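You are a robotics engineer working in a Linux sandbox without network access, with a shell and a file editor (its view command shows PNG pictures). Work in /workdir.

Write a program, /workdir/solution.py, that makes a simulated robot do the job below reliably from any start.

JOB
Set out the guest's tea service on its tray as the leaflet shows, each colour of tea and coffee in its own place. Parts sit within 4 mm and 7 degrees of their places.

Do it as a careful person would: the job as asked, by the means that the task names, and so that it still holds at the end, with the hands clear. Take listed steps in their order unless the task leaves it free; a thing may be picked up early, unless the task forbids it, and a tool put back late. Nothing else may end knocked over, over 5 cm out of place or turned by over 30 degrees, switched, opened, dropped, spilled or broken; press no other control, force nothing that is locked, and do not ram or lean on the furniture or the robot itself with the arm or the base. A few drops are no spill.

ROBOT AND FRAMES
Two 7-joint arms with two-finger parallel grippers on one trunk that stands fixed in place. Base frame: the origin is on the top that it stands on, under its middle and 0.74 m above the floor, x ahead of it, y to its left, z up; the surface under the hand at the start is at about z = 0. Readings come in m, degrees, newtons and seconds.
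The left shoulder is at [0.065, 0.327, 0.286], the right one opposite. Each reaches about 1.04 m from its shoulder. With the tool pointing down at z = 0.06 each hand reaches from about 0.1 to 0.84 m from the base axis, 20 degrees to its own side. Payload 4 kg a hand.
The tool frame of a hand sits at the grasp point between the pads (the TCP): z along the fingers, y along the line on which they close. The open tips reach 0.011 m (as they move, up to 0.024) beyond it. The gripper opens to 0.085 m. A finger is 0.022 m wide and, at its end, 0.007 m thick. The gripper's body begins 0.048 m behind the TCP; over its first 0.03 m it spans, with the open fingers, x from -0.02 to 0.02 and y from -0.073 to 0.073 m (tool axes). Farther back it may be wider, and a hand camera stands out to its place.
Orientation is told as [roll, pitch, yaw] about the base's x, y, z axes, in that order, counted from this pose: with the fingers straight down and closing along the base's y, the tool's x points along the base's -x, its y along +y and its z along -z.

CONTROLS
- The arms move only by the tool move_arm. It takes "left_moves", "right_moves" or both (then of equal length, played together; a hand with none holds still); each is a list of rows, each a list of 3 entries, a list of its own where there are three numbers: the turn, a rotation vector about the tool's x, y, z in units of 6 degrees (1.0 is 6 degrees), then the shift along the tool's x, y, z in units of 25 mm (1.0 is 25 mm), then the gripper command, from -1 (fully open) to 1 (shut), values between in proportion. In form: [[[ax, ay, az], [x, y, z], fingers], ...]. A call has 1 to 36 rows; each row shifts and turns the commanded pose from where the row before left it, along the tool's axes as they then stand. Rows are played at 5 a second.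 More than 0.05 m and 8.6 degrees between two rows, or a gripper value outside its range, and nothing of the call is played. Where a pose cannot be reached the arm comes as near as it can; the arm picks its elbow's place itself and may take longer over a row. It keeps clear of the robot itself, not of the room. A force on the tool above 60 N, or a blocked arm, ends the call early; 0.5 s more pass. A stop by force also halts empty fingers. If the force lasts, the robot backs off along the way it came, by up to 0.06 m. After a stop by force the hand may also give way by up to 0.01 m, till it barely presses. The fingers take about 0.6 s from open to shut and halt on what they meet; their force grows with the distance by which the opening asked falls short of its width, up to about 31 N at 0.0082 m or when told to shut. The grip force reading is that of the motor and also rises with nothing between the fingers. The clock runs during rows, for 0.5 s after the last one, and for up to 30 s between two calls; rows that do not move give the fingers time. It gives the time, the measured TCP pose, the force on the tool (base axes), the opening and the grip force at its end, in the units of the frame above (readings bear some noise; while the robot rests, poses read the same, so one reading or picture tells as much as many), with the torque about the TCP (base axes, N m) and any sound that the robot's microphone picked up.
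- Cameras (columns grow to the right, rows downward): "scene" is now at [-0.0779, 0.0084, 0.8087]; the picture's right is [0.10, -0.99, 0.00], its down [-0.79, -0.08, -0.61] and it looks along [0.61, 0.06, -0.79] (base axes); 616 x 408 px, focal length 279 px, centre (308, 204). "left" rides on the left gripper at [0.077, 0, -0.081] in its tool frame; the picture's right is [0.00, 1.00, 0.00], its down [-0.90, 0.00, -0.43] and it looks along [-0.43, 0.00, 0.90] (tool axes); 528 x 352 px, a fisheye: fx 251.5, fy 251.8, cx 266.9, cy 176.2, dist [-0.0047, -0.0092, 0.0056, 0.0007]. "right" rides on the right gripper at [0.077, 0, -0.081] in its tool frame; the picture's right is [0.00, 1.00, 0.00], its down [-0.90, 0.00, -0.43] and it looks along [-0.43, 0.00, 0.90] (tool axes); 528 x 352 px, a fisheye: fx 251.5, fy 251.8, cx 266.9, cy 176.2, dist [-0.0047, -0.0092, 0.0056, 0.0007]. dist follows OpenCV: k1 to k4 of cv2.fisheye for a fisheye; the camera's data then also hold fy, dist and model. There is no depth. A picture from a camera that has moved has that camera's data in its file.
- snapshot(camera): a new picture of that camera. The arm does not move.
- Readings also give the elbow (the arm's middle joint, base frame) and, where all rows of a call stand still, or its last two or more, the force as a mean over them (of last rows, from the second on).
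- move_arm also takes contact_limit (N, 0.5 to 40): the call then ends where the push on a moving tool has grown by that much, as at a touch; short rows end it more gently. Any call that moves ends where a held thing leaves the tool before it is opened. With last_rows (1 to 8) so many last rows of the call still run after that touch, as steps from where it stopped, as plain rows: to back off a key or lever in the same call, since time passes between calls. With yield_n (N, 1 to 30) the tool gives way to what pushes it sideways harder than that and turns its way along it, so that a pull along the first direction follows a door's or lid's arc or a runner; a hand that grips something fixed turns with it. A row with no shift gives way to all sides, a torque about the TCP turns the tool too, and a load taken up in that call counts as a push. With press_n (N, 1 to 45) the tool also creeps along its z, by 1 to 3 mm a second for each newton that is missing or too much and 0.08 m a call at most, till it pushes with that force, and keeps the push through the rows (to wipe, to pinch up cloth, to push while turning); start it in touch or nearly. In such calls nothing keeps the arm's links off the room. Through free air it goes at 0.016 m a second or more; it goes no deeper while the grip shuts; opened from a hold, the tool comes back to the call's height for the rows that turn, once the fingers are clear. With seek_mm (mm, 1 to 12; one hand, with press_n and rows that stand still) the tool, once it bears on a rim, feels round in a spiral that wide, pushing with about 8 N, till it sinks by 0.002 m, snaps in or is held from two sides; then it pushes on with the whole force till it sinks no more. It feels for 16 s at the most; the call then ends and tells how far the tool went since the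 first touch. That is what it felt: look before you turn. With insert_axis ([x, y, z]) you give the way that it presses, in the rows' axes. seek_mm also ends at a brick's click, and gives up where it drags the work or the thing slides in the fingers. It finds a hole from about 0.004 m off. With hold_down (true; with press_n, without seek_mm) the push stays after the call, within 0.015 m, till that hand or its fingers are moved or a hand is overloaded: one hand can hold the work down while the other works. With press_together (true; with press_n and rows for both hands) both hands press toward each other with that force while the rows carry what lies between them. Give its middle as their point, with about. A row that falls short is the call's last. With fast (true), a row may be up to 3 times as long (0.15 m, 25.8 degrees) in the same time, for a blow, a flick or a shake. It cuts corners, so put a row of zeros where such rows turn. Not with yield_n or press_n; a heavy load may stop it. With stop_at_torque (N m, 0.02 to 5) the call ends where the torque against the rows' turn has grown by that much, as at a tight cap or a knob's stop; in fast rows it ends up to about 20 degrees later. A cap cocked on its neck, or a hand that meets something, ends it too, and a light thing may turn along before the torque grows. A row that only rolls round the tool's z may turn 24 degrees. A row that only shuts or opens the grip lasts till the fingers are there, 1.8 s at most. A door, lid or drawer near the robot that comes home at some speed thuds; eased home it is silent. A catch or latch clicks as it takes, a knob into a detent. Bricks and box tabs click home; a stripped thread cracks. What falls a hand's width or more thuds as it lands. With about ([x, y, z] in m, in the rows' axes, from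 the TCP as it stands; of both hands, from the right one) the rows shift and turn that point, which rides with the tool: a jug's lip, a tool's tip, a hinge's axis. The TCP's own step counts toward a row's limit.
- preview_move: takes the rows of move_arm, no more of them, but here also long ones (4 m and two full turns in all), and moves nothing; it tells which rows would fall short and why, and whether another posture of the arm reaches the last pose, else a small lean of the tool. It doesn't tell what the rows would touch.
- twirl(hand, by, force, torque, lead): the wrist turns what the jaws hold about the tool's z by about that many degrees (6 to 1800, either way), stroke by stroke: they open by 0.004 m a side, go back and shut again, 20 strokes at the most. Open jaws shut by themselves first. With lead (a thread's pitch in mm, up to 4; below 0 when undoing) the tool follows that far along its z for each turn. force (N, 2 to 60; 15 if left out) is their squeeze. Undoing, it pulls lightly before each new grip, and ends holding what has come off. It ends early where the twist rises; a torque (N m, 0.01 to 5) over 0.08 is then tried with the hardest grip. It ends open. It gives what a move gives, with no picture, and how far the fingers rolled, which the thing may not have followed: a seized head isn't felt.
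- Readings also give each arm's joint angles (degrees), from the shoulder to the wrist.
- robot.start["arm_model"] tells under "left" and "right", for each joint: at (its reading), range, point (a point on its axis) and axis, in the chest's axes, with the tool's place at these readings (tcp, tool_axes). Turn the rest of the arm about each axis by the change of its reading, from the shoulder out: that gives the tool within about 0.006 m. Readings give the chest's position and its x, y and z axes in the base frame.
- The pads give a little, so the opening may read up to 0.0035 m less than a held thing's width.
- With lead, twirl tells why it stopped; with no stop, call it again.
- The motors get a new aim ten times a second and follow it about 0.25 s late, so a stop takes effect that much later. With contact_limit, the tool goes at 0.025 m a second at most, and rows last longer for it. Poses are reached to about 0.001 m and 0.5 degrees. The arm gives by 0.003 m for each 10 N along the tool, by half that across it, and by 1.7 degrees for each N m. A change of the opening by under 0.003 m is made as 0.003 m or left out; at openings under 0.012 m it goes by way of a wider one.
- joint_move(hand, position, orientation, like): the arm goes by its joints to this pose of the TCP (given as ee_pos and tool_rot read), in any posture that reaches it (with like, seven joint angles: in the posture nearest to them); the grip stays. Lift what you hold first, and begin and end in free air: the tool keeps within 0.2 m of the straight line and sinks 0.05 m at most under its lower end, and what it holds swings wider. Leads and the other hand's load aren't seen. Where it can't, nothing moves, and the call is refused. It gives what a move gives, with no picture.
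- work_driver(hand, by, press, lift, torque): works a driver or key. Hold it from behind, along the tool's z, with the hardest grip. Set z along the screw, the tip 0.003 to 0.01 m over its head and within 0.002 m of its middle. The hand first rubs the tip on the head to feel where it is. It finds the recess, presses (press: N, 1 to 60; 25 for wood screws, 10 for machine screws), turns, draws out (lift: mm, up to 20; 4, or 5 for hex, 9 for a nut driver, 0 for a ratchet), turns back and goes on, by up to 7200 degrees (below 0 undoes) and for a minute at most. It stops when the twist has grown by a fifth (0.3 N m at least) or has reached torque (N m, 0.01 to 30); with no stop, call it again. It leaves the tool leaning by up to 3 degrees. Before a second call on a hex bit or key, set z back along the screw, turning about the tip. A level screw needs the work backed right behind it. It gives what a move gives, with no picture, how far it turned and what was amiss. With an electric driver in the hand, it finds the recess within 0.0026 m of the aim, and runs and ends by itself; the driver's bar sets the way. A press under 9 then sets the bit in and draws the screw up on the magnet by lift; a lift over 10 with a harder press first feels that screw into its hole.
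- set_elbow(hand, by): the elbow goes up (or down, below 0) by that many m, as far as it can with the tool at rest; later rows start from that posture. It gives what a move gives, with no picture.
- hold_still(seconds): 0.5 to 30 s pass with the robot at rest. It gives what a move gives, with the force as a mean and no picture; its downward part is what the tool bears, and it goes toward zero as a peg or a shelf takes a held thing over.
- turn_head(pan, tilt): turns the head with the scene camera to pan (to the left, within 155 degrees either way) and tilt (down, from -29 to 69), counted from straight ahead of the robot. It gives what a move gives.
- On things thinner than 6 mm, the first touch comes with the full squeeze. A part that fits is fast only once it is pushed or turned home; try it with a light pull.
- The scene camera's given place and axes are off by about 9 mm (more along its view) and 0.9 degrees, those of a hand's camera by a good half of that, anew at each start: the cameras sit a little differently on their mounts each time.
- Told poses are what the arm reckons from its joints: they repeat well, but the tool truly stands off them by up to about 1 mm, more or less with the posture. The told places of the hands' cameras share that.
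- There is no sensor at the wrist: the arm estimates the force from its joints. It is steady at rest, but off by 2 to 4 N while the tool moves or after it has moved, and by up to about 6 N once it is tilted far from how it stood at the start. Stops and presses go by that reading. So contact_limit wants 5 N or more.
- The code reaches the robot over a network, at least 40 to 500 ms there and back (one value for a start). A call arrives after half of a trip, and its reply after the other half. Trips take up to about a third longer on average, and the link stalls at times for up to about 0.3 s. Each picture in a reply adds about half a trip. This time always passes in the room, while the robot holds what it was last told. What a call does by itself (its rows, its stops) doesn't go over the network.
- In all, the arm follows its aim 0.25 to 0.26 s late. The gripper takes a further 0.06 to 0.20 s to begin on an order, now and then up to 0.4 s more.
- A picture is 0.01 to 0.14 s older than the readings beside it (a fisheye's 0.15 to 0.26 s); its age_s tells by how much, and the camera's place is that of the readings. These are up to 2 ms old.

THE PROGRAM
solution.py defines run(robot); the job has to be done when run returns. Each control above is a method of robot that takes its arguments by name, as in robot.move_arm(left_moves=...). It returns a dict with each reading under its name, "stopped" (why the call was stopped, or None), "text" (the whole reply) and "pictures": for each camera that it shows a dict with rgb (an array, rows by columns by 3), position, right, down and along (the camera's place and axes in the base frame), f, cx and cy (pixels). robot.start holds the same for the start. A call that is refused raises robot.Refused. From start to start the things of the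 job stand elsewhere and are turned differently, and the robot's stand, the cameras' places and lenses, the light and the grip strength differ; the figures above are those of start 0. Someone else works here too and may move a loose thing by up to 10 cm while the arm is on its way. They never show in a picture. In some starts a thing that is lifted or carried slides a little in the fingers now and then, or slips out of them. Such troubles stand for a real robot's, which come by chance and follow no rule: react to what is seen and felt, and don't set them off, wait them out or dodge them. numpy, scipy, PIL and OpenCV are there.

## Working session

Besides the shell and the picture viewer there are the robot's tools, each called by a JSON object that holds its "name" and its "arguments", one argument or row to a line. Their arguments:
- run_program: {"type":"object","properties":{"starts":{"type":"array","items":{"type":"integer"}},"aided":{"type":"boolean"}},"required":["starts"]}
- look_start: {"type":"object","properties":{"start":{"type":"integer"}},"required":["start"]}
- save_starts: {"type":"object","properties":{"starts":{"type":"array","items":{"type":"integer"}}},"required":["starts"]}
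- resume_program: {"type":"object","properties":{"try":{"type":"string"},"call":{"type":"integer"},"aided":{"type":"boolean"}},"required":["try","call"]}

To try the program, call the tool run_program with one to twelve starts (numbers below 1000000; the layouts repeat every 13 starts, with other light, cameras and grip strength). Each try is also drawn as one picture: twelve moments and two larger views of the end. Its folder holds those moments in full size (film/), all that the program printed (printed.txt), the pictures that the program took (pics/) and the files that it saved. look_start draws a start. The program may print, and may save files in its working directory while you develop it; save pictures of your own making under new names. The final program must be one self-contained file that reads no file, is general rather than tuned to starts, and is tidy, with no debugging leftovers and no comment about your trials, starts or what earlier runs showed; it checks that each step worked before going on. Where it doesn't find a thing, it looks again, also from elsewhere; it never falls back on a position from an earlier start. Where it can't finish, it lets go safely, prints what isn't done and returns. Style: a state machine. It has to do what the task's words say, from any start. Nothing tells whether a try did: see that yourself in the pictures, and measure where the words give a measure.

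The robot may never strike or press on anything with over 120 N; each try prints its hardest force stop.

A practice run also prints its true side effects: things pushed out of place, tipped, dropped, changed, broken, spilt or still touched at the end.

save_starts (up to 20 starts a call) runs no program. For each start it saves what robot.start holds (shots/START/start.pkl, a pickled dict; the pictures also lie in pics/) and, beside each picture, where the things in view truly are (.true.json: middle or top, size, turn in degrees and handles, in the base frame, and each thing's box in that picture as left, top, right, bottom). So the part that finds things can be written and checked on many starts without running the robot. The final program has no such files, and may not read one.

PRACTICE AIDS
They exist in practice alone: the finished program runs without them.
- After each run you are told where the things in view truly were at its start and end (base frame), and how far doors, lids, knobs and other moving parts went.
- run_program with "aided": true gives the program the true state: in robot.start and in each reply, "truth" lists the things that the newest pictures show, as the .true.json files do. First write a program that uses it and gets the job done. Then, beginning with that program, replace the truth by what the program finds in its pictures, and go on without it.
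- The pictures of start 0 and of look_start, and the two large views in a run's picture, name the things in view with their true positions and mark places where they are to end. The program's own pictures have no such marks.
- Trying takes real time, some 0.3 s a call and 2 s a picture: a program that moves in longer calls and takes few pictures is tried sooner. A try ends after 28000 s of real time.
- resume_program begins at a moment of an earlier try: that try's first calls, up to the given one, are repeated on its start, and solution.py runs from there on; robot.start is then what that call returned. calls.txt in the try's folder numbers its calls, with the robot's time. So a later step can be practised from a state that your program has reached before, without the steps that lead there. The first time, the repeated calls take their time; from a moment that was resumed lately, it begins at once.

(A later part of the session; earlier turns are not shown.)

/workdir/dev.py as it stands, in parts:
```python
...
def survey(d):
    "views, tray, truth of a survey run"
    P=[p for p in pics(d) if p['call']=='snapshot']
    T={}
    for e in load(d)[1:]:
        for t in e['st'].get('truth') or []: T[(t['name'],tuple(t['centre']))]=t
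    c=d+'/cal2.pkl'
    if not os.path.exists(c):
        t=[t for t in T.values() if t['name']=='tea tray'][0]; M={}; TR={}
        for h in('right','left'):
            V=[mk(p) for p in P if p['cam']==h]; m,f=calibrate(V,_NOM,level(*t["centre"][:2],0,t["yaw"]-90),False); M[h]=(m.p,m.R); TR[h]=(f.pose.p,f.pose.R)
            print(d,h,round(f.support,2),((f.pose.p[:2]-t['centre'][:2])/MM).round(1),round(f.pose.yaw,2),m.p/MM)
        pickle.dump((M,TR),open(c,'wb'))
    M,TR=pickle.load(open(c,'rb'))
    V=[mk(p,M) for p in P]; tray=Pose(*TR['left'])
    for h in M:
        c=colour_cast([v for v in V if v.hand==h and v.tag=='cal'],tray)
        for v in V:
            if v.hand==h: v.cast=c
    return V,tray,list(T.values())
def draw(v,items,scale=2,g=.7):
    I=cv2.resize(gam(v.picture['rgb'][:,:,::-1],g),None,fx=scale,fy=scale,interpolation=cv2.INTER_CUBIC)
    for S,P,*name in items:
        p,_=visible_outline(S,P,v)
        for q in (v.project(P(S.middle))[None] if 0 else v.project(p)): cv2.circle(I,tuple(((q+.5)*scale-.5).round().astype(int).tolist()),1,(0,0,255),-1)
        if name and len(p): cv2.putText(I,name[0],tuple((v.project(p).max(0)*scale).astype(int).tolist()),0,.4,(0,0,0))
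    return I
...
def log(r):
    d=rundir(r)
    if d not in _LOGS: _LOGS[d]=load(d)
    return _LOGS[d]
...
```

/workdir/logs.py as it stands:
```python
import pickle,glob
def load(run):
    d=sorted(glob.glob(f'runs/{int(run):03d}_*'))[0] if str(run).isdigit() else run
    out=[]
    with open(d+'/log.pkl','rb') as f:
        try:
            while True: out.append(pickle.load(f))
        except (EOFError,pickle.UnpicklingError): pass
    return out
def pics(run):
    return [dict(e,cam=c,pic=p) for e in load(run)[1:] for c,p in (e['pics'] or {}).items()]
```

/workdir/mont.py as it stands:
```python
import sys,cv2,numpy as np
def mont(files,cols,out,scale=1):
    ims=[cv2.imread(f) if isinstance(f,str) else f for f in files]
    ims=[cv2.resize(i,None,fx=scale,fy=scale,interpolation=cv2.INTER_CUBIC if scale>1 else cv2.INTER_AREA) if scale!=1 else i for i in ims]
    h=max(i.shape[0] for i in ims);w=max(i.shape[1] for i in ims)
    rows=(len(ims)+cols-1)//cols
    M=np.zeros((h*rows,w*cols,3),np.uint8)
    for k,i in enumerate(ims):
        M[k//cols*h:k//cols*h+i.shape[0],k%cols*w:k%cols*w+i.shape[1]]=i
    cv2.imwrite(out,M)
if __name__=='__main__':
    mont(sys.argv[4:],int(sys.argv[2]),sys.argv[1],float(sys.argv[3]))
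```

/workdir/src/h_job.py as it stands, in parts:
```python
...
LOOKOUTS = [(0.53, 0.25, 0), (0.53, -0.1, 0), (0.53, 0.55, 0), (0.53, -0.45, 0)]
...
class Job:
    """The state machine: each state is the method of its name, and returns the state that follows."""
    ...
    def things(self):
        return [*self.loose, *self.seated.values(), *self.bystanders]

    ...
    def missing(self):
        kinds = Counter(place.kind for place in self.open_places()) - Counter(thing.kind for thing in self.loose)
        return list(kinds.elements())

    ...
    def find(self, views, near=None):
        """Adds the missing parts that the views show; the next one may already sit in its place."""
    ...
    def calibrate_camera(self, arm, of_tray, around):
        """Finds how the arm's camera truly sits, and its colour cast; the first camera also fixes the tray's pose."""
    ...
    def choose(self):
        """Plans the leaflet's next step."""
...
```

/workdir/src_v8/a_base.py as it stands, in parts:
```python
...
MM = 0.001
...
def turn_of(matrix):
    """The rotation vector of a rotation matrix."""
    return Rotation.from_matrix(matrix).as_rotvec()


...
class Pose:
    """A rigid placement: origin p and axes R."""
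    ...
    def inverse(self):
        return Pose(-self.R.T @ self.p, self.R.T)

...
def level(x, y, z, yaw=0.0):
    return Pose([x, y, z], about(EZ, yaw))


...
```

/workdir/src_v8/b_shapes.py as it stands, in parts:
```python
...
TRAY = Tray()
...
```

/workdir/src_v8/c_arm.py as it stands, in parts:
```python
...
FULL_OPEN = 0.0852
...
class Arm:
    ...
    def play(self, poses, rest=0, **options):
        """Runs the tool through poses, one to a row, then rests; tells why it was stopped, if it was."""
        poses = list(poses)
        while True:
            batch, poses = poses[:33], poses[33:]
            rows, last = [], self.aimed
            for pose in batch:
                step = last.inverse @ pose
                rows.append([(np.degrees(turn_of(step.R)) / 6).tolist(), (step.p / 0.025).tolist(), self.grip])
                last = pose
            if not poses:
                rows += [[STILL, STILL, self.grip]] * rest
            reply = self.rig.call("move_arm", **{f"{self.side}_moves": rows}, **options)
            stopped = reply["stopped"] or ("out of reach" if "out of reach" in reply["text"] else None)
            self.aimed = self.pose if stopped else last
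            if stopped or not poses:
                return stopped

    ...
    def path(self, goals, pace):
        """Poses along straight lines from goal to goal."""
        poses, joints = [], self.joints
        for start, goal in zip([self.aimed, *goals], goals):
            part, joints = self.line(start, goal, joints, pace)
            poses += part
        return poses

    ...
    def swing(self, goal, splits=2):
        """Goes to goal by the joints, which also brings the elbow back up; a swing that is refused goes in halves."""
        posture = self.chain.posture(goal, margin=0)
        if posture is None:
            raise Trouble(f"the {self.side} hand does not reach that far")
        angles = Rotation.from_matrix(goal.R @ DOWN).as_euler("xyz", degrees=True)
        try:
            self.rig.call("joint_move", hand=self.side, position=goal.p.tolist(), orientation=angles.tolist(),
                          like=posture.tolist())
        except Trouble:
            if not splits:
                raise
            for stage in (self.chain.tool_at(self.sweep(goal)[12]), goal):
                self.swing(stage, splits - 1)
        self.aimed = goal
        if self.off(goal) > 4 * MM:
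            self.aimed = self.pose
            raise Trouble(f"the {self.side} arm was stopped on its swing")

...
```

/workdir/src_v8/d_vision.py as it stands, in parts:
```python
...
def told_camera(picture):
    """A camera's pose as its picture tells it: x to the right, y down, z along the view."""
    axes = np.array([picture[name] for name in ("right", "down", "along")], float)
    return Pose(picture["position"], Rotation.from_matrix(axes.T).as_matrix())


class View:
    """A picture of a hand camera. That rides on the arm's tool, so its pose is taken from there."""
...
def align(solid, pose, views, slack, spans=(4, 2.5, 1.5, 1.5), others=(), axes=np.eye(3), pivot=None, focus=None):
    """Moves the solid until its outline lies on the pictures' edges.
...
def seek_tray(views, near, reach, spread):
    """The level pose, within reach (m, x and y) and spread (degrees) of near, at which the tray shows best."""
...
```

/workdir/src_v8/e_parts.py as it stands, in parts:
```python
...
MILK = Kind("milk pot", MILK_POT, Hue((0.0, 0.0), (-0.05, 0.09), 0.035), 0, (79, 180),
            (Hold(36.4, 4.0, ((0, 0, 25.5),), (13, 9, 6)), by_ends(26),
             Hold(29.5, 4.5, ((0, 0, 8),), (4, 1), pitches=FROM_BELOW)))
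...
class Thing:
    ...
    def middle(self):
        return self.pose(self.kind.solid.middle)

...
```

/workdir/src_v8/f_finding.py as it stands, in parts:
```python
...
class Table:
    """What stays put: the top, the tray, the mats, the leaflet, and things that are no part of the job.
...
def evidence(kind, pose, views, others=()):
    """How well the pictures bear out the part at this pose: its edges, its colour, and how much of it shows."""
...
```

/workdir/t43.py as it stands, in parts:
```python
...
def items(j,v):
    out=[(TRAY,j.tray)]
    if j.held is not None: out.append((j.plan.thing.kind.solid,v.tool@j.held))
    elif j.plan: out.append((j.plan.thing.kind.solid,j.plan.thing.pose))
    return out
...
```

View /workdir/v/a.png

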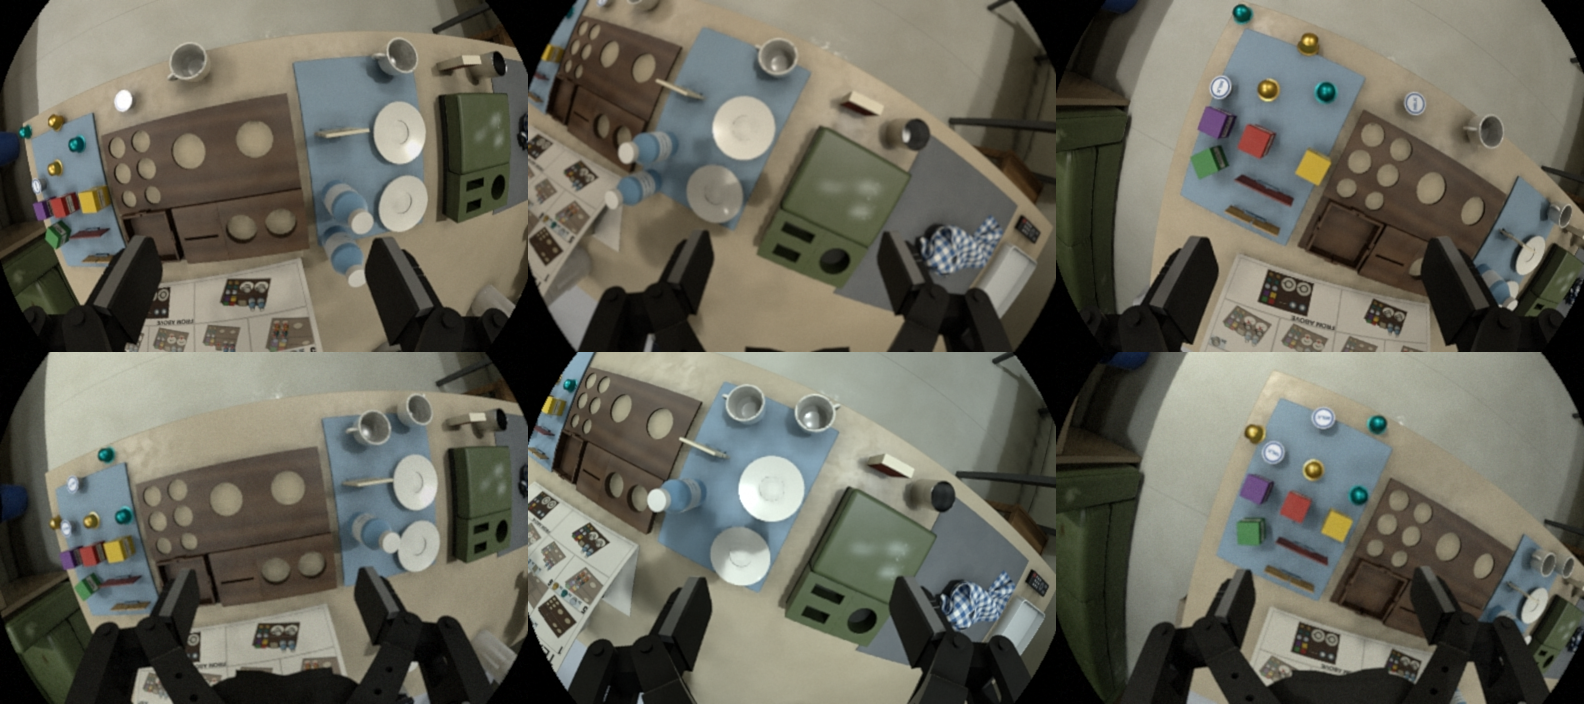

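```bash
cd /workdir && cat devser.py | head -60; cat > t90.py <<'E'
from dev import *
def rawview(d,name,mount=None,cast=np.zeros(2),opening=FULL_OPEN):
    pic=json.load(open(f'{d}/pics/{name}.json')); pic['rgb']=cv2.imread(f'{d}/pics/{name}.png')[:,:,::-1]
    cam=told_camera(pic); tool=cam@_NOM.inverse
    v=View(pic,NS(pose=tool,opening=opening,cast=cast,mount=mount or _NOM,calibrated=mount is not None)); v.picture=pic; v.hand=name.split('_')[1]; return v
if __name__=='__main__':
  for d in sorted(glob.glob('runs/037_*')):
    names=sorted(os.path.basename(f)[:-4] for f in glob.glob(d+'/pics/*.png') if '/000_' not in f)[:(3 if d[-3:] in('103','108') else 1)]
    for name,lookout in zip(names,np.array(LOOKOUTS)):
        v=rawview(d,name)
        score,pose=seek_tray([v],level(*lookout),(0.16,0.32),20)
        fit=align(TRAY,pose,[v],(20,20,0,0,0,5))
        free=align(TRAY,pose,[v],(20,20,20,2,2,5),(6,4,2.5,1.5,1.5))
        print(d,name,round(score,2),pose.p,round(pose.yaw,1),round(fit.support,2),fit.count,'| free',round(free.support,2),free.pose.p,round(free.pose.tilt,1))
E
python t90.py
```

```text
# ---- dev state (de)serialisation
import pickle as _pk, os as _os
_NAMED={id(v):k for k,v in list(globals().items()) if isinstance(v,(Kind,Solid,Hold))}
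_g=unit(np.array([-0.4305,0,0.9026])); _NOM=Pose([.077,0,-.0815],np.array([[0,1,0],np.cross(_g,[0,1,0]),_g]).T)
_SWAP={}
def _flat(o,memo):
    if id(o) in _NAMED: return ('@name',_NAMED[id(o)])
    if isinstance(o,Place): return ('@place',LEAFLET_STEPS.index(o))
    if isinstance(o,Arm): return ('@arm',o.side)
    if isinstance(o,State): return ('@state',o.name)
    if isinstance(o,(Rig,View,Table)): return None
    if isinstance(o,Counter): return ('@counter',[(_flat(k,memo),v) for k,v in o.items()])
    if isinstance(o,dict): return ('@dict',[(_flat(k,memo),_flat(v,memo)) for k,v in o.items()])
    if isinstance(o,(list,tuple,set)): return ('@'+type(o).__name__,[_flat(x,memo) for x in o])
    if type(o).__name__ in globals() and hasattr(o,'__dict__'):
        if id(o) in memo: return ('@ref',id(o))
        memo[id(o)]=o; return ('@obj',type(o).__name__,id(o),{k:_flat(v,memo) for k,v in o.__dict__.items()})
    return o
def _un(o,memo,arms):
    if not isinstance(o,tuple): return o
    u=lambda x:_un(x,memo,arms); t=o[0]
    if t=='@name': return globals()[o[1]]
    if t=='@place': return LEAFLET_STEPS[_SWAP.get(o[1],o[1])]
    if t=='@arm': return arms[o[1]]
    if t=='@state': return State[o[1]]
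    if t=='@counter': return Counter({u(k):v for k,v in o[1]})
    if t=='@dict': return {u(k):u(v) for k,v in o[1]}
    if t in('@list','@tuple','@set'): return {'@list':list,'@tuple':tuple,'@set':set}[t](u(x) for x in o[1])
    if t=='@ref': return memo[o[1]]
    c=globals()[o[1]]; x=memo[o[2]]=c.__new__(c); x.__dict__.update({k:u(v) for k,v in o[3].items()}); return x
def _save(job,name):
    _os.makedirs('state',exist_ok=True); memo={}
    d=dict(job={k:_flat(v,memo) for k,v in job.__dict__.items()},arms={a.side:(a.mount and (a.mount.p,a.mount.R,a.calibrated),a.cast,a.asked,a.aimed.p,a.aimed.R) for a in job.arms},
           table=job.table and {k:_flat(v,memo) for k,v in job.table.__dict__.items() if k not in('cells','filled')})
    import gzip
    with gzip.open(f'state/{REC.n:04d}_{name}.pkl','wb',1) as f: _pk.dump(d,f)
def _restore(job,path):
    import gzip
    _SWAP.clear(); _SWAP.update({12:13,13:12,15:16,16:15,17:18,18:17} if int(path.split('runs/')[1][:3])<32 else {})
    d=_pk.load(gzip.open(path,'rb')); arms={a.side:a for a in job.arms}; memo={}; rig=job.rig
    for k,v in d['job'].items(): setattr(job,k,_un(v,memo,arms))
    job.rig=rig
    if job.plan and not hasattr(job.plan,'hold'): job.plan.hold=job.plan.thing.kind.holds[0]
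    for s,v in d["arms"].items():
        arms[s].mount,arms[s].cast,arms[s].asked=v[:3]
        if len(v)>3: arms[s].aimed=Pose(*v[3:])
        m=v[0]
        if isinstance(m,tuple): arms[s].mount,arms[s].calibrated=Pose(*m[:2]),m[2]
        elif m is not None: arms[s].mount,arms[s].calibrated=_NOM@Pose(m[:3]+[0,0,0],turn(m[3:])),bool(np.any(m))
    if d['table']:
        t=job.table=Table.__new__(Table); t.__dict__.update({k:_un(v,memo,arms) for k,v in d['table'].items()})
        if isinstance(t.holders,list): t.holders=dict(zip((LOWER,UPPER,WELCOME),sorted(t.holders,key=lambda h:(-round(h[1].p[1],1),h[1].p[0]))))
        t.filled=job.seated
        t.cells=t.frame(np.array(list(np.ndindex(*t.size,1)))*CELL)
    return jobTraceback (most recent call last):
  File "/workdir/t90.py", line 10, in <module>
    v=rawview(d,name)
  File "/workdir/t90.py", line 4, in rawview
    cam=told_camera(pic); tool=cam@_NOM.inverse
                                   ^^^^
NameError: name '_NOM' is not defined
```

```bash
cd /workdir && sed -i 's/^from dev import \*$/from dev import *\nfrom dev import _NOM/' t90.py && python t90.py
```

```text
runs/037_start103 008_left 0.31 [0.5348 0.3834 0.    ] 0.0 0.32 308 | free 0.97 [0.5337 0.3683 0.0238] 0.4
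runs/037_start103 012_right 0.17 [ 0.4919 -0.2523  0.    ] 0.0 0.14 204 | free 0.19 [ 0.4772 -0.2584 -0.0277] 1.0
runs/037_start103 016_left 0.32 [0.53   0.3642 0.    ] 0.0 0.46 243 | free 0.93 [0.5307 0.3702 0.0225] 0.4
runs/037_start104 008_left 0.56 [0.5348 0.069  0.    ] 0.0 0.94 268 | free 0.96 [0.5329 0.0677 0.    ] 0.4
runs/037_start105 008_left 0.63 [0.53   0.3691 0.    ] 0.0 0.98 304 | free 0.99 [0.5295 0.3703 0.0011] 0.7
runs/037_start106 008_left 0.58 [0.5205 0.3214 0.    ] 0.0 0.95 304 | free 0.98 [0.5225 0.3198 0.0029] 0.5
runs/037_start108 008_left 0.44 [0.53   0.3024 0.    ] 2.0 0.46 309 | free 0.96 [ 0.525   0.309  -0.0138] 0.6
runs/037_start108 012_right 0.17 [0.6632 0.076  0.    ] -6.0 0.14 293 | free 0.14 [0.6639 0.07   0.0042] 2.8
runs/037_start108 016_left 0.37 [0.53   0.3165 0.    ] 0.0 0.69 220 | free 0.96 [ 0.5317  0.3093 -0.0098] 0.9
runs/037_start109 008_left 0.65 [0.5348 0.3215 0.    ] 0.0 0.74 311 | free 0.98 [0.5355 0.3197 0.0053] 0.5
runs/037_start110 008_left 0.51 [0.5348 0.4596 0.    ] 0.0 0.95 278 | free 0.95 [0.5355 0.4608 0.0019] 0.6
runs/037_start111 008_left 0.52 [0.53   0.4691 0.    ] 0.0 0.97 272 | free 0.99 [0.5313 0.4669 0.0028] 0.4
runs/037_start112 008_left 0.44 [0.5205 0.4358 0.    ] 0.0 0.65 282 | free 0.93 [ 0.5214  0.444  -0.0091] 0.6
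runs/037_start113 008_left 0.51 [0.5252 0.4692 0.    ] 0.0 0.83 272 | free 0.98 [0.5252 0.4646 0.0061] 0.6
runs/037_start114 008_left 0.47 [0.5252 0.4596 0.    ] 0.0 0.91 280 | free 0.95 [ 0.5265  0.4593 -0.0024] 0.5
runs/037_start115 008_left 0.61 [ 0.5252 -0.0359  0.    ] 0.0 0.97 347 | free 0.97 [ 0.5259 -0.0367  0.0017] 0.2
```

```bash
cd /workdir; cat > t91.py <<'E'
from dev import *
from dev import _NOM
import gzip
out=[]
for d in sorted(glob.glob('runs/0[23][0-9]_start*')):
    S=sorted(glob.glob(d+'/state/*choose.pkl'))
    if not S: continue
    try: a=pickle.load(gzip.open(S[0],'rb'))['arms']
    except Exception as e: continue
    for h,v in a.items():
        if isinstance(v[0],tuple):
            m=_NOM.inverse@Pose(*v[0][:2]); out.append((d[14:],h,*(m.p/MM),*np.degrees(turn_of(m.R)),v[0][2]))
u={(o[0],o[1]):o[2:] for o in out}
A=np.array(list(u.values()),float); print(len(A),'std',A.std(0),'\nmax',np.abs(A).max(0),'uncal',[k for k,v in u.items() if not v[-1]])
print(np.sort(A[:,2]).round())
E
python t91.py; awk '{print $1,$2,$4}' runs/037_start112/calls.txt | awk 'NR>=170 && NR<=330' | tr '\n' ';' | sed 's/move_arm/m/g; s/joint_move/J/g; s/snapshot/S/g'
```

```text
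122 std [3.1325 3.1792 5.6196 0.3091 0.3254 0.3008 0.0902] 
max [ 8.3787  7.7901 17.6059  0.9213  1.0803  0.8709  1.    ] uncal [('53', 'right')]
[-14. -13. -12. -12. -12. -10. -10. -10. -10. -10.  -9.  -9.  -9.  -9.  -9.  -9.  -9.  -8.  -8.  -8.  -7.  -7.  -7.  -7.  -7.  -7.  -6.  -6.  -6.  -6.  -6.  -6.  -6.  -5.  -5.  -5.  -5.  -5.  -4.
  -4.  -4.  -4.  -4.  -4.  -4.  -3.  -3.  -3.  -3.  -3.  -3.  -3.  -3.  -2.  -2.  -2.  -2.  -2.  -2.  -2.  -2.  -2.  -2.  -2.  -2.  -1.  -1.  -1.  -1.  -1.  -0.  -0.  -0.  -0.   0.   0.   0.   0.
   0.   0.   1.   1.   1.   1.   1.   1.   1.   2.   2.   2.   2.   2.   2.   2.   2.   2.   3.   3.   3.   3.   3.   4.   4.   4.   4.   4.   4.   4.   4.   5.   5.   5.   7.   7.   7.   7.   7.
  10.  10.  10.  11.  18.]
170 375.7 J;171 375.8 S;172 380.2 J;173 380.2 S;174 383.2 J;175 383.3 S;176 397.4 J;177 397.5 S;178 406.7 J;179 406.8 S;180 411.9 J;181 411.9 S;182 425.3 J;183 425.4 S;184 429.3 J;185 429.4 S;186 433.2 J;187 433.3 S;188 439.7 J;189 439.8 S;190 443.0 J;191 443.1 S;192 447.7 J;193 453.7 J;194 453.8 S;195 460.0 J;196 460.1 S;197 466.3 J;198 466.4 S;199 475.3 J;200 475.4 S;201 476.8 J;202 476.9 S;203 479.9 J;204 479.9 S;205 483.0 J;206 483.1 S;207 485.7 J;208 485.8 S;209 488.1 J;210 488.2 S;211 490.1 J;212 490.2 S;213 495.8 J;214 495.9 S;215 501.9 J;216 502.0 S;217 506.0 J;218 506.1 S;219 541.5 J;220 541.6 S;221 545.3 J;222 545.4 S;223 549.5 J;224 549.6 S;225 554.0 J;226 554.0 S;227 557.0 J;228 557.1 S;229 566.6 J;230 568.4 m;231 568.5 S;232 570.3 m;233 570.4 S;234 571.8 m;235 572.8 m;236 575.5 m;237 575.6 S;238 577.2 m;239 578.4 m;240 585.8 m;241 588.0 m;242 588.0 S;243 589.7 m;244 594.2 m;245 595.6 m;246 597.0 m;247 598.1 m;248 599.7 m;249 599.8 S;250 602.1 m;251 604.2 J;252 610.6 J;253 610.7 S;254 613.6 J;255 613.7 S;256 618.2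 J;257 618.2 S;258 622.7 J;259 622.8 S;260 625.7 J;261 625.8 S;262 638.9 J;263 638.9 S;264 648.1 J;265 648.2 S;266 653.3 J;267 653.4 S;268 665.2 J;269 665.3 S;270 668.9 J;271 669.0 S;272 673.7 J;273 673.8 S;274 678.5 J;275 678.6 S;276 682.3 J;277 682.4 S;278 716.2 J;279 718.1 m;280 718.1 S;281 720.0 m;282 720.1 S;283 721.7 m;284 730.5 J;285 730.6 S;286 740.4 J;287 740.5 S;288 745.9 J;289 746.0 S;290 757.7 J;291 757.8 S;292 761.7 J;293 761.8 S;294 765.6 J;295 765.7 S;296 768.1 J;297 768.2 S;298 771.5 J;299 771.6 S;300 775.4 J;301 781.4 J;302 781.5 S;303 787.7 J;304 787.8 S;305 794.0 J;306 794.1 S;307 797.5 J;308 797.6 S;309 799.6 J;310 799.7 S;311 801.9 J;312 802.0 S;313 805.0 J;314 805.1 S;315 807.7 J;316 807.8 S;317 810.1 J;318 810.2 S;319 812.2 J;320 812.3 S;321 818.0 J;322 818.1 S;323 824.8 J;324 824.9 S;325 829.5 J;326 829.6 S;327 858.2 J;328 864.6 J;329 864.7 S;330 867.6 J;
```

```bash
cd /workdir && awk '{print $1,$2,$4}' runs/037_start112/calls.txt | awk 'NR>=140 && NR<=171' | tr '\n' ';' | sed 's/move_arm/m/g; s/joint_move/J/g; s/snapshot/S/g'; cat > t92.py <<'E'
# t92.py RUNDIR calls... : montage of a run's snapshots by call number
import sys,glob,cv2,numpy as np,os
def names(d):
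    C=[l.split() for l in open(d+'/calls.txt')]; S=[int(c[0]) for c in C if c[3]=='snapshot']
    N=sorted((os.path.basename(f)[:-4] for f in glob.glob(d+'/pics/*.png') if '/000_' not in f),key=lambda n:int(n.split('_')[0]))
    return dict(zip(S,N))
if __name__=='__main__':
    d=sys.argv[1]; N=names(d); ims=[]
    for n in map(int,sys.argv[2:]):
        I=cv2.imread(f'{d}/pics/{N[n]}.png'); cv2.putText(I,str(n),(5,20),0,.7,(0,0,255),2); ims.append(I)
    while len(ims)%3: ims.append(ims[0]*0)
    cv2.imwrite('v/a.png',np.vstack([np.hstack(ims[i:i+3]) for i in range(0,len(ims),3)]))
E
python t92.py runs/037_start112 171 173 177 183 231 233 253 280 282
```

```text
140 311.6 m;141 313.2 m;142 313.3 S;143 316.3 m;144 319.6 J;145 321.3 m;146 321.4 S;147 323.3 m;148 323.4 S;149 327.3 m;150 329.0 m;151 331.8 m;152 331.9 S;153 333.4 m;154 334.6 m;155 341.5 m;156 341.6 S;157 343.2 m;158 350.6 m;159 352.0 m;160 353.4 m;161 354.6 m;162 356.2 m;163 356.3 S;164 359.0 m;165 361.7 J;166 368.1 J;167 368.2 S;168 371.1 J;169 371.2 S;170 375.7 J;171 375.8 S;
```

View /workdir/v/a.png

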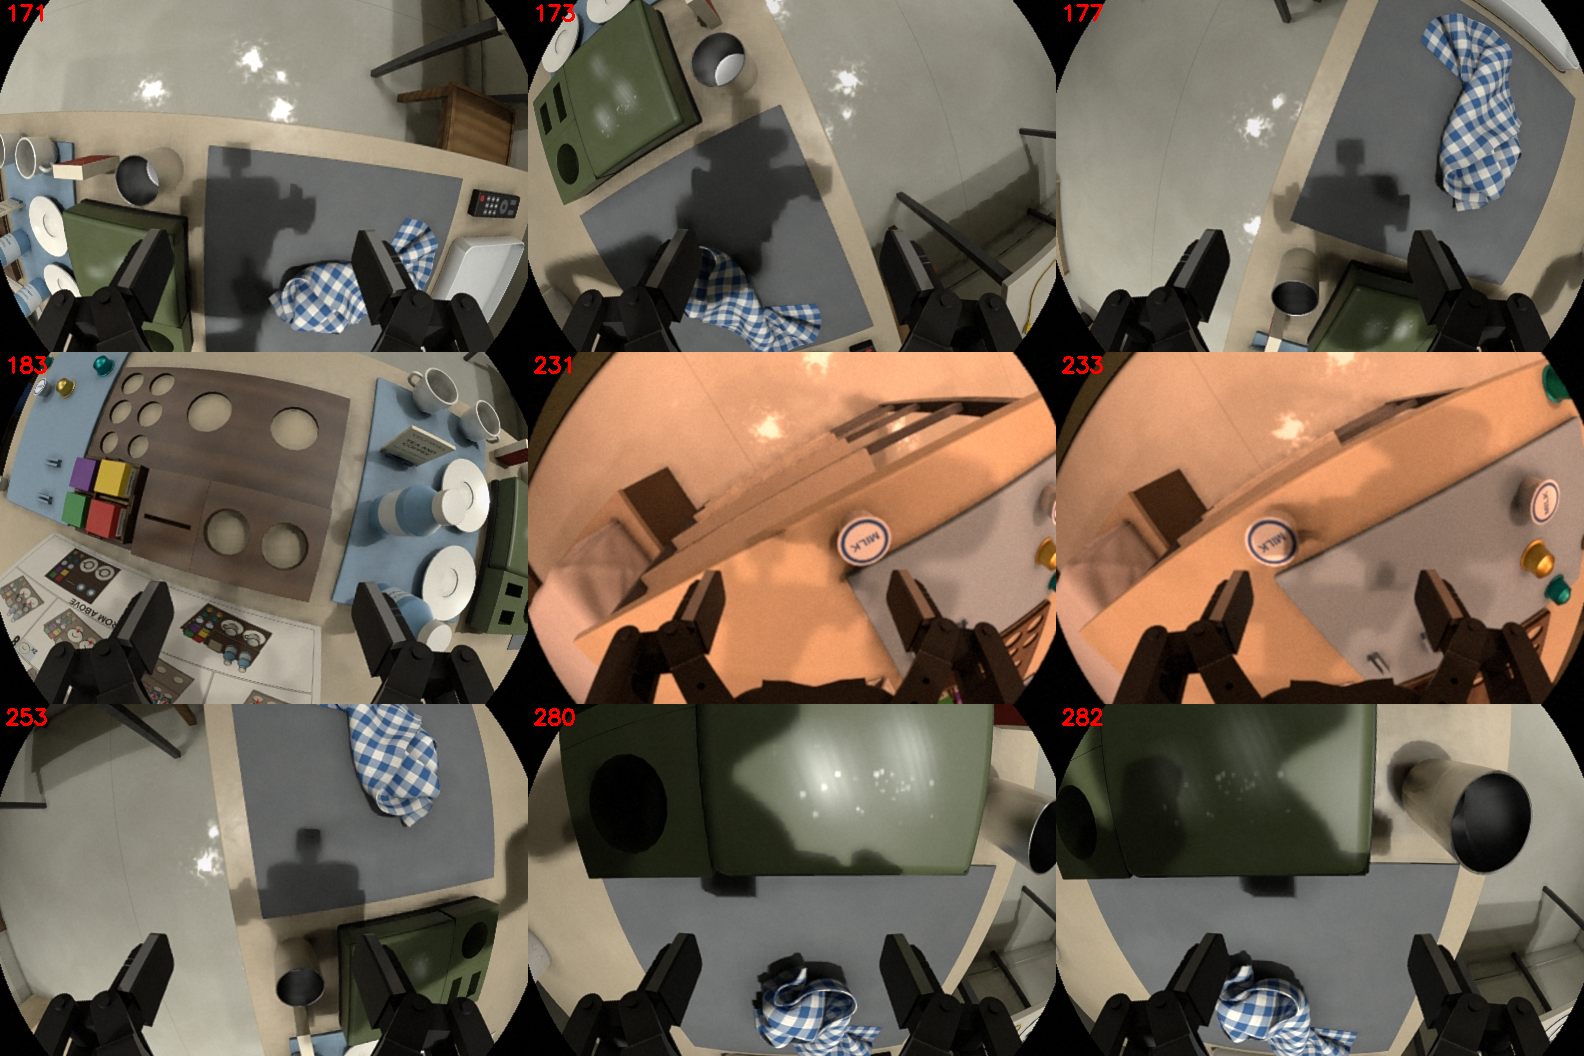

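```bash
cd /workdir && cat t2.py | head -40; awk '{print $1,$2,$4}' runs/037_start112/calls.txt | awk 'NR<=80' | tr '\n' ';' | sed 's/move_arm/m/g; s/joint_move/J/g; s/snapshot/S/g'; python - <<'E'
from t92 import names
N=names('runs/037_start112'); print({k:v for k,v in N.items() if k<80})
E
```

```text
from dev import *
from multiprocessing import Pool
ALL=[LOWER,UPPER,BREAKFAST,MINT,CAMOMILE,BERRY,MILK,MILK,TEAL,TEAL,GOLD,GOLD,WELCOME,WATER,WATER,PLATE,PLATE,COFFEE_CUP,COFFEE_CUP]
def job(d):
    cv2.setNumThreads(1)
    V,tray,T=survey(d); t0=time.time(); o=''
    tb=Table(tray,[v for v in V if v.tag!='cal'],{}); t1=time.time()
    F=detect(ALL,V,tb,[]); w=list(ALL)
    for f in F: w.remove(f.kind)
    tb.map_clutter(V,F)
    o+=f"{d[-7:]} {t1-t0:.1f}+{time.time()-t1:.1f}s missing {[k.name for k in w]} mats {[(m.pieces[0].half[:2]*2).round(3).tolist() for m,p in tb.mats]}\n"
    R=[]
    for f in F:
        t=min(T,key=lambda t:np.linalg.norm(f.middle-t['centre'])); e=np.linalg.norm(f.middle-t['centre'])/MM
        R.append((f.kind.name,f.merit))
        if f.pose.tilt>0 or 3.5<e<20 or(e>=20 and f.kind not in(MILK,TEAL)) or (f.kind.fold and abs(wrap(f.pose.yaw-t['yaw'],360/f.kind.fold))>4): o+=f"    {f.kind.name} {f.middle.round(3)} tilt {f.pose.tilt:.0f} yaw {f.pose.yaw:.0f} m {f.merit:.2f}"+(f" | err {e:.1f} tilt {t['tilt']} yaw {t['yaw']}\n" if e<20 else "\n")
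    false=[(g.kind.name,g.merit) for g in [] if not any(overlap(g,f) for f in F)]
    M=np.full(tb.size+(3,),40,np.uint8); M[tb.top]=(150,190,210); M[tb.under(tb.mats,0)]=(200,150,100); M[tb.under([(TRAY,tray)],0)]=(40,60,100); M[tb.behind_leaflet]=230; M[tb.index(tb.clutter)]=(0,0,255)
    M[tb.under([f.shape for f in F],0)]=(0,160,0)
    pickle.dump([(ALL.index(f.kind),f.pose.p,f.pose.R) for f in F],open(d+'/found.pkl','wb'))
    return o,R,false,M[::-1,::-1].copy()
if __name__=='__main__':
    with Pool(2) as p: res=p.map(job,[SURV[int(i)] for i in sys.argv[1:]] or SURV,1)
    print(''.join(r[0] for r in res))
    for n in dict.fromkeys(k.name for k in ALL):
        a=np.array([x[1] for r in res for x in r[1] if x[0]==n]); b=sorted([x[1] for r in res for x in r[2] if x[0]==n])[-3:]
        if len(a): print(n.ljust(14),np.percentile(a,[0,10,50]).round(2),'false',np.array(b).round(2).tolist())
    mont([r[3] for r in res],3,'v/a.png')
1 1.6 m;2 8.8 J;3 10.2 m;4 17.7 J;5 20.6 J;6 20.7 S;7 28.4 J;8 33.9 J;9 34.0 S;10 37.9 J;11 38.0 S;12 40.7 J;13 40.8 S;14 43.6 J;15 43.7 S;16 47.2 J;17 53.2 J;18 53.3 S;19 59.5 J;20 59.5 S;21 65.7 J;22 65.8 S;23 71.9 J;24 72.0 S;25 73.9 J;26 74.0 S;27 76.2 J;28 76.3 S;29 79.0 J;30 79.1 S;31 81.5 J;32 81.6 S;33 83.9 J;34 84.0 S;35 85.8 J;36 85.8 S;37 89.1 J;38 89.2 S;39 122.2 J;40 124.0 m;41 124.1 S;42 126.0 m;43 126.1 S;44 128.0 m;45 129.8 m;46 132.6 m;47 132.7 S;48 134.4 m;49 135.6 m;50 140.6 m;51 140.7 S;52 141.8 m;53 149.1 m;54 150.5 m;55 151.8 m;56 153.0 m;57 154.8 m;58 154.9 S;59 156.6 m;60 158.5 J;61 160.3 m;62 160.3 S;63 162.2 m;64 162.3 S;65 163.8 m;66 164.8 m;67 167.6 m;68 167.7 S;69 169.4 m;70 170.6 m;71 176.3 m;72 176.4 S;73 177.5 m;74 184.7 m;75 186.1 m;76 187.5 m;77 188.7 m;78 190.4 m;79 190.5 S;80 192.3 m;{6: '008_left', 9: '013_right',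 11: '015_right', 13: '018_right', 15: '020_right', 18: '025_left', 20: '028_left', 22: '031_left', 24: '034_left', 26: '036_left', 28: '038_left', 30: '041_left', 32: '043_left', 34: '045_left', 36: '048_left', 38: '050_left', 41: '054_left', 43: '056_left', 47: '061_left', 51: '066_left', 58: '074_left', 62: '079_left', 64: '081_left', 68: '086_left', 72: '090_left', 79: '099_left'}
```

```bash
cd /workdir && cat > t93.py <<'E'
from dev import *
from dev import _NOM
from t90 import rawview
from t92 import names
def firstsurvey(d):
    "job with calibrated arms, and the views of the first survey, from a run's saved pictures"
    C=[l.split() for l in open(d+'/calls.txt')]; N=names(d)
    first=[int(c[0]) for c in C if c[3]=='move_arm' and int(c[0])>6][0]
    ns=[n for n in N if n<first]
    class Rb: start=dict(log(36)[0]['start'])
    j=Job(Rb)
    v=rawview(d,N[ns[0]]); j.tray=align(TRAY,seek_tray([v],level(*LOOKOUTS[0]),(0.16,0.32),20)[1],[v],(20,20,0,0,0,5)).pose
    V=[rawview(d,N[n]) for n in ns[1:]]
    for v,n in zip(V,ns[1:]): v.n=n
    groups=[list(g) for _,g in itertools.groupby(V,key=lambda v:v.hand)][:2]
    for g in reversed(groups):
        a=[a for a in j.arms if a.side==g[0].hand][0]; a.mount=_NOM
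        j.calibrate_camera(a,g[:3],g[3:])
    return j,groups[0]+groups[1]
if __name__=='__main__':
    j,V=firstsurvey(sys.argv[1])
    for a in j.arms: print(a.side,a.calibrated,a.cast,(_NOM.inverse@a.mount).p/MM)
    j.table=Table(j.tray,V,j.seated); j.find(V)
    for t in j.things(): print(t.kind.name,t.middle.round(3),round(t.pose.tilt),round(t.merit,2),np.round(evidence(t.kind,t.pose,V),2))
    print([k.name for k in j.missing()])
    pickle.dump([(v.n,v.hand) for v in V],open('/tmp/x.pkl','wb'))
    ims=[draw(v,[(t.kind.solid,t.pose) for t in j.loose if t.kind is MILK],1,1) for v in V if v.hand=='left'][:9]
    cv2.imwrite('v/a.png',np.vstack([np.hstack(ims[i:i+3]) for i in range(0,9,3)]))
E
python t93.py runs/037_start112
```

```text
right True [ 0.0184 -0.0713] [ 3.1196 -0.2453  6.898 ]
left True [ 0.3374 -0.2791] [-5.4012  2.445  -7.2395]
camomile tea [0.527 0.686 0.034] 0 0.77 [0.73 0.74 2.22]
breakfast tea [0.55  0.749 0.034] 0 0.75 [0.7  0.8  2.18]
gold capsule [0.616 0.749 0.023] 0 0.74 [0.7  0.68 2.46]
welcome card [0.596 0.202 0.052] 0 0.78 [0.73 0.37 2.56]
teal capsule [0.692 0.895 0.014] 0 0.81 [0.76 0.88 1.52]
lower divider [0.422 0.708 0.025] 0 0.72 [0.67 0.49 2.08]
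upper divider [0.482 0.708 0.029] 0 0.73 [0.69 0.76 1.94]
teal capsule [0.655 0.671 0.023] 0 0.76 [0.72 0.95 2.7 ]
saucer [0.577 0.086 0.019] 0 0.76 [0.72 0.51 2.56]
berry tea [0.557 0.855 0.034] 0 0.67 [0.63 0.91 2.37]
mint tea [0.467 0.821 0.034] 0 0.64 [0.61 0.83 1.84]
saucer [0.452 0.087 0.019] 0 0.72 [0.68 0.51 1.8 ]
cup [0.704 0.177 0.037] 0 0.67 [0.63 0.83 2.72]
water bottle [0.409 0.187 0.075] 0 0.63 [0.59 0.64 1.68]
cup [0.693 0.069 0.037] 0 0.68 [0.64 0.76 2.54]
gold capsule [0.725 0.709 0.02 ] 19 0.58 [0.59 0.58 2.38]
water bottle [0.516 0.208 0.075] 0 0.59 [0.56 0.5  2.52]
milk pot [0.421 0.886 0.013] 0 0.42 [0.55 0.15 2.13]
milk pot [ 0.71  -0.243  0.013] 87 0.44 [0.59 0.94 1.68]
booklet [ 0.69  -0.035  0.041] 0 0.66 [0.63 0.51 2.09]
case [ 0.511 -0.083  0.03 ] 0 0.66 [0.62 0.69 1.99]
beaker [ 0.691 -0.13   0.039] 0 0.64 [0.61 0.61 1.85]
[]
```

View /workdir/v/a.png

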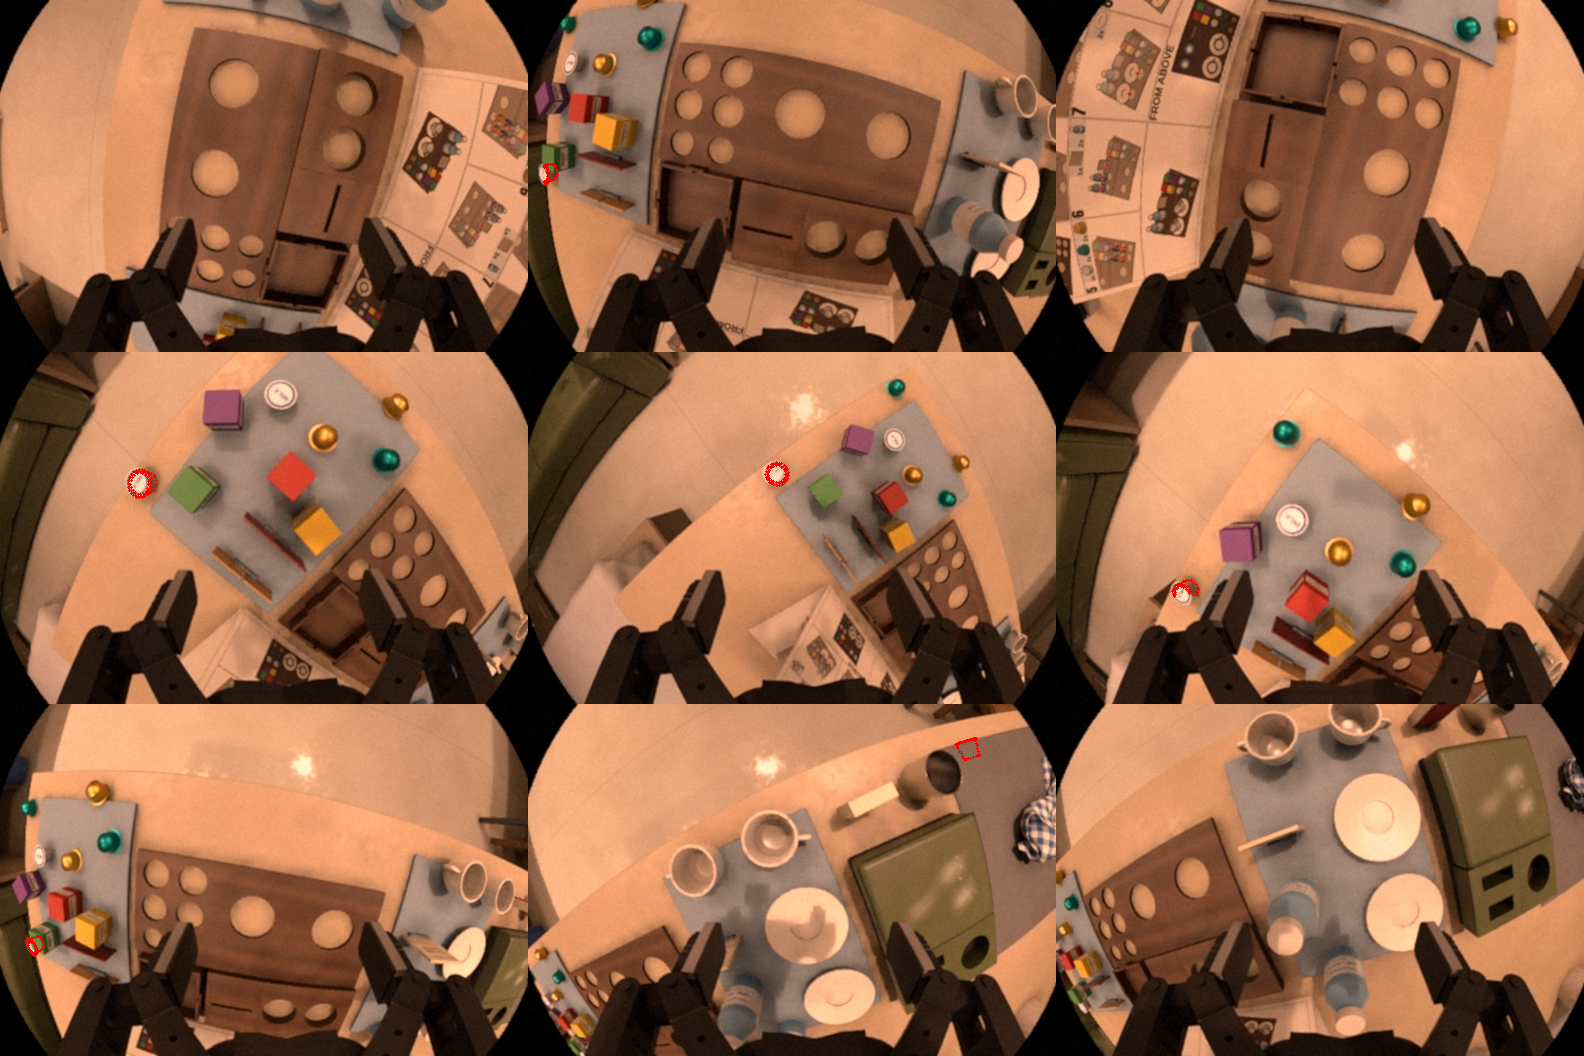

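```bash
cd /workdir && cat > t94.py <<'E'
from t93 import *
j,V=firstsurvey('runs/037_start112')
v=[v for v in V if v.n==24][0]; rgb=v.picture['rgb']
for name,(x,y) in dict(lid=(274,38),lid2=(288,49),lid3=(134,125),table=(100,200),table2=(440,120),mat=(240,110),floor=(150,40),leaf=(235,290)).items():
    p=rgb[y-1:y+2,x-1:x+2].reshape(-1,3).mean(0); print(name,p.round(),(v.chroma[y,x]-v.cast).round(3))
v=[v for v in V if v.n==34][0]; rgb=v.picture['rgb']
for name,(x,y) in dict(saucer=(340,90),saucer2=(345,190),cup=(215,35),mat=(290,170),cap=(225,235),table=(100,50)).items():
    p=rgb[y-1:y+2,x-1:x+2].reshape(-1,3).mean(0); print(name,p.round(),(v.chroma[y,x]-v.cast).round(3))
print(np.bincount(rgb[...,0].ravel())[235:])
import gzip
out={}
for d in sorted(glob.glob('runs/0[23][0-9]_start*')):
    S=sorted(glob.glob(d+'/state/*choose.pkl'))
    if S:
        for h,v in pickle.load(gzip.open(S[0],'rb'))['arms'].items(): out[d[14:],h]=v[1]
A=np.array(list(out.values())); print(A.std(0),A.min(0),A.max(0)); print(sorted([(round(float(np.linalg.norm(c)),2),k,c.round(2).tolist()) for k,c in out.items()])[-8:])
E
python t94.py
```

```text
lid [246. 200. 169.] [-0.142  0.118]
lid2 [243. 194. 173.] [-0.118  0.165]
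lid3 [255. 225. 181.] [-0.209  0.072]
table [232. 152. 102.] [ 0.073 -0.105]
table2 [228. 152. 103.] [ 0.058 -0.095]
mat [170. 137. 120.] [-0.135  0.145]
floor [236. 167. 124.] [-0.004 -0.013]
leaf [203. 140. 102.] [ 0.025 -0.021]
saucer [254. 202. 152.] [-0.113  0.003]
saucer2 [255. 199. 151.] [-0.093  0.011]
cup [137.  93.  68.] [ 0.02  -0.018]
mat [167. 136. 119.] [-0.144  0.147]
cap [253. 183. 139.] [-0.018  0.016]
table [223. 157. 113.] [ 0.003 -0.03 ]
[1369 1271 1106  928  796  632  494  397  302  246  184  130  110  114  152  225  381  670 1152 1634 6720]
[0.0384 0.0383] [-0.0978 -0.1903] [0.2244 0.    ]
[(0.16, ('90', 'left'), [0.07, -0.14]), (0.17, ('50', 'left'), [0.06, -0.16]), (0.17, ('54', 'right'), [0.09, -0.14]), (0.17, ('70', 'right'), [0.05, -0.16]), (0.17, ('71', 'left'), [0.08, -0.14]), (0.18, ('58', 'right'), [0.08, -0.17]), (0.18, ('86', 'right'), [0.07, -0.17]), (0.29, ('41', 'right'), [0.22, -0.19])]
```

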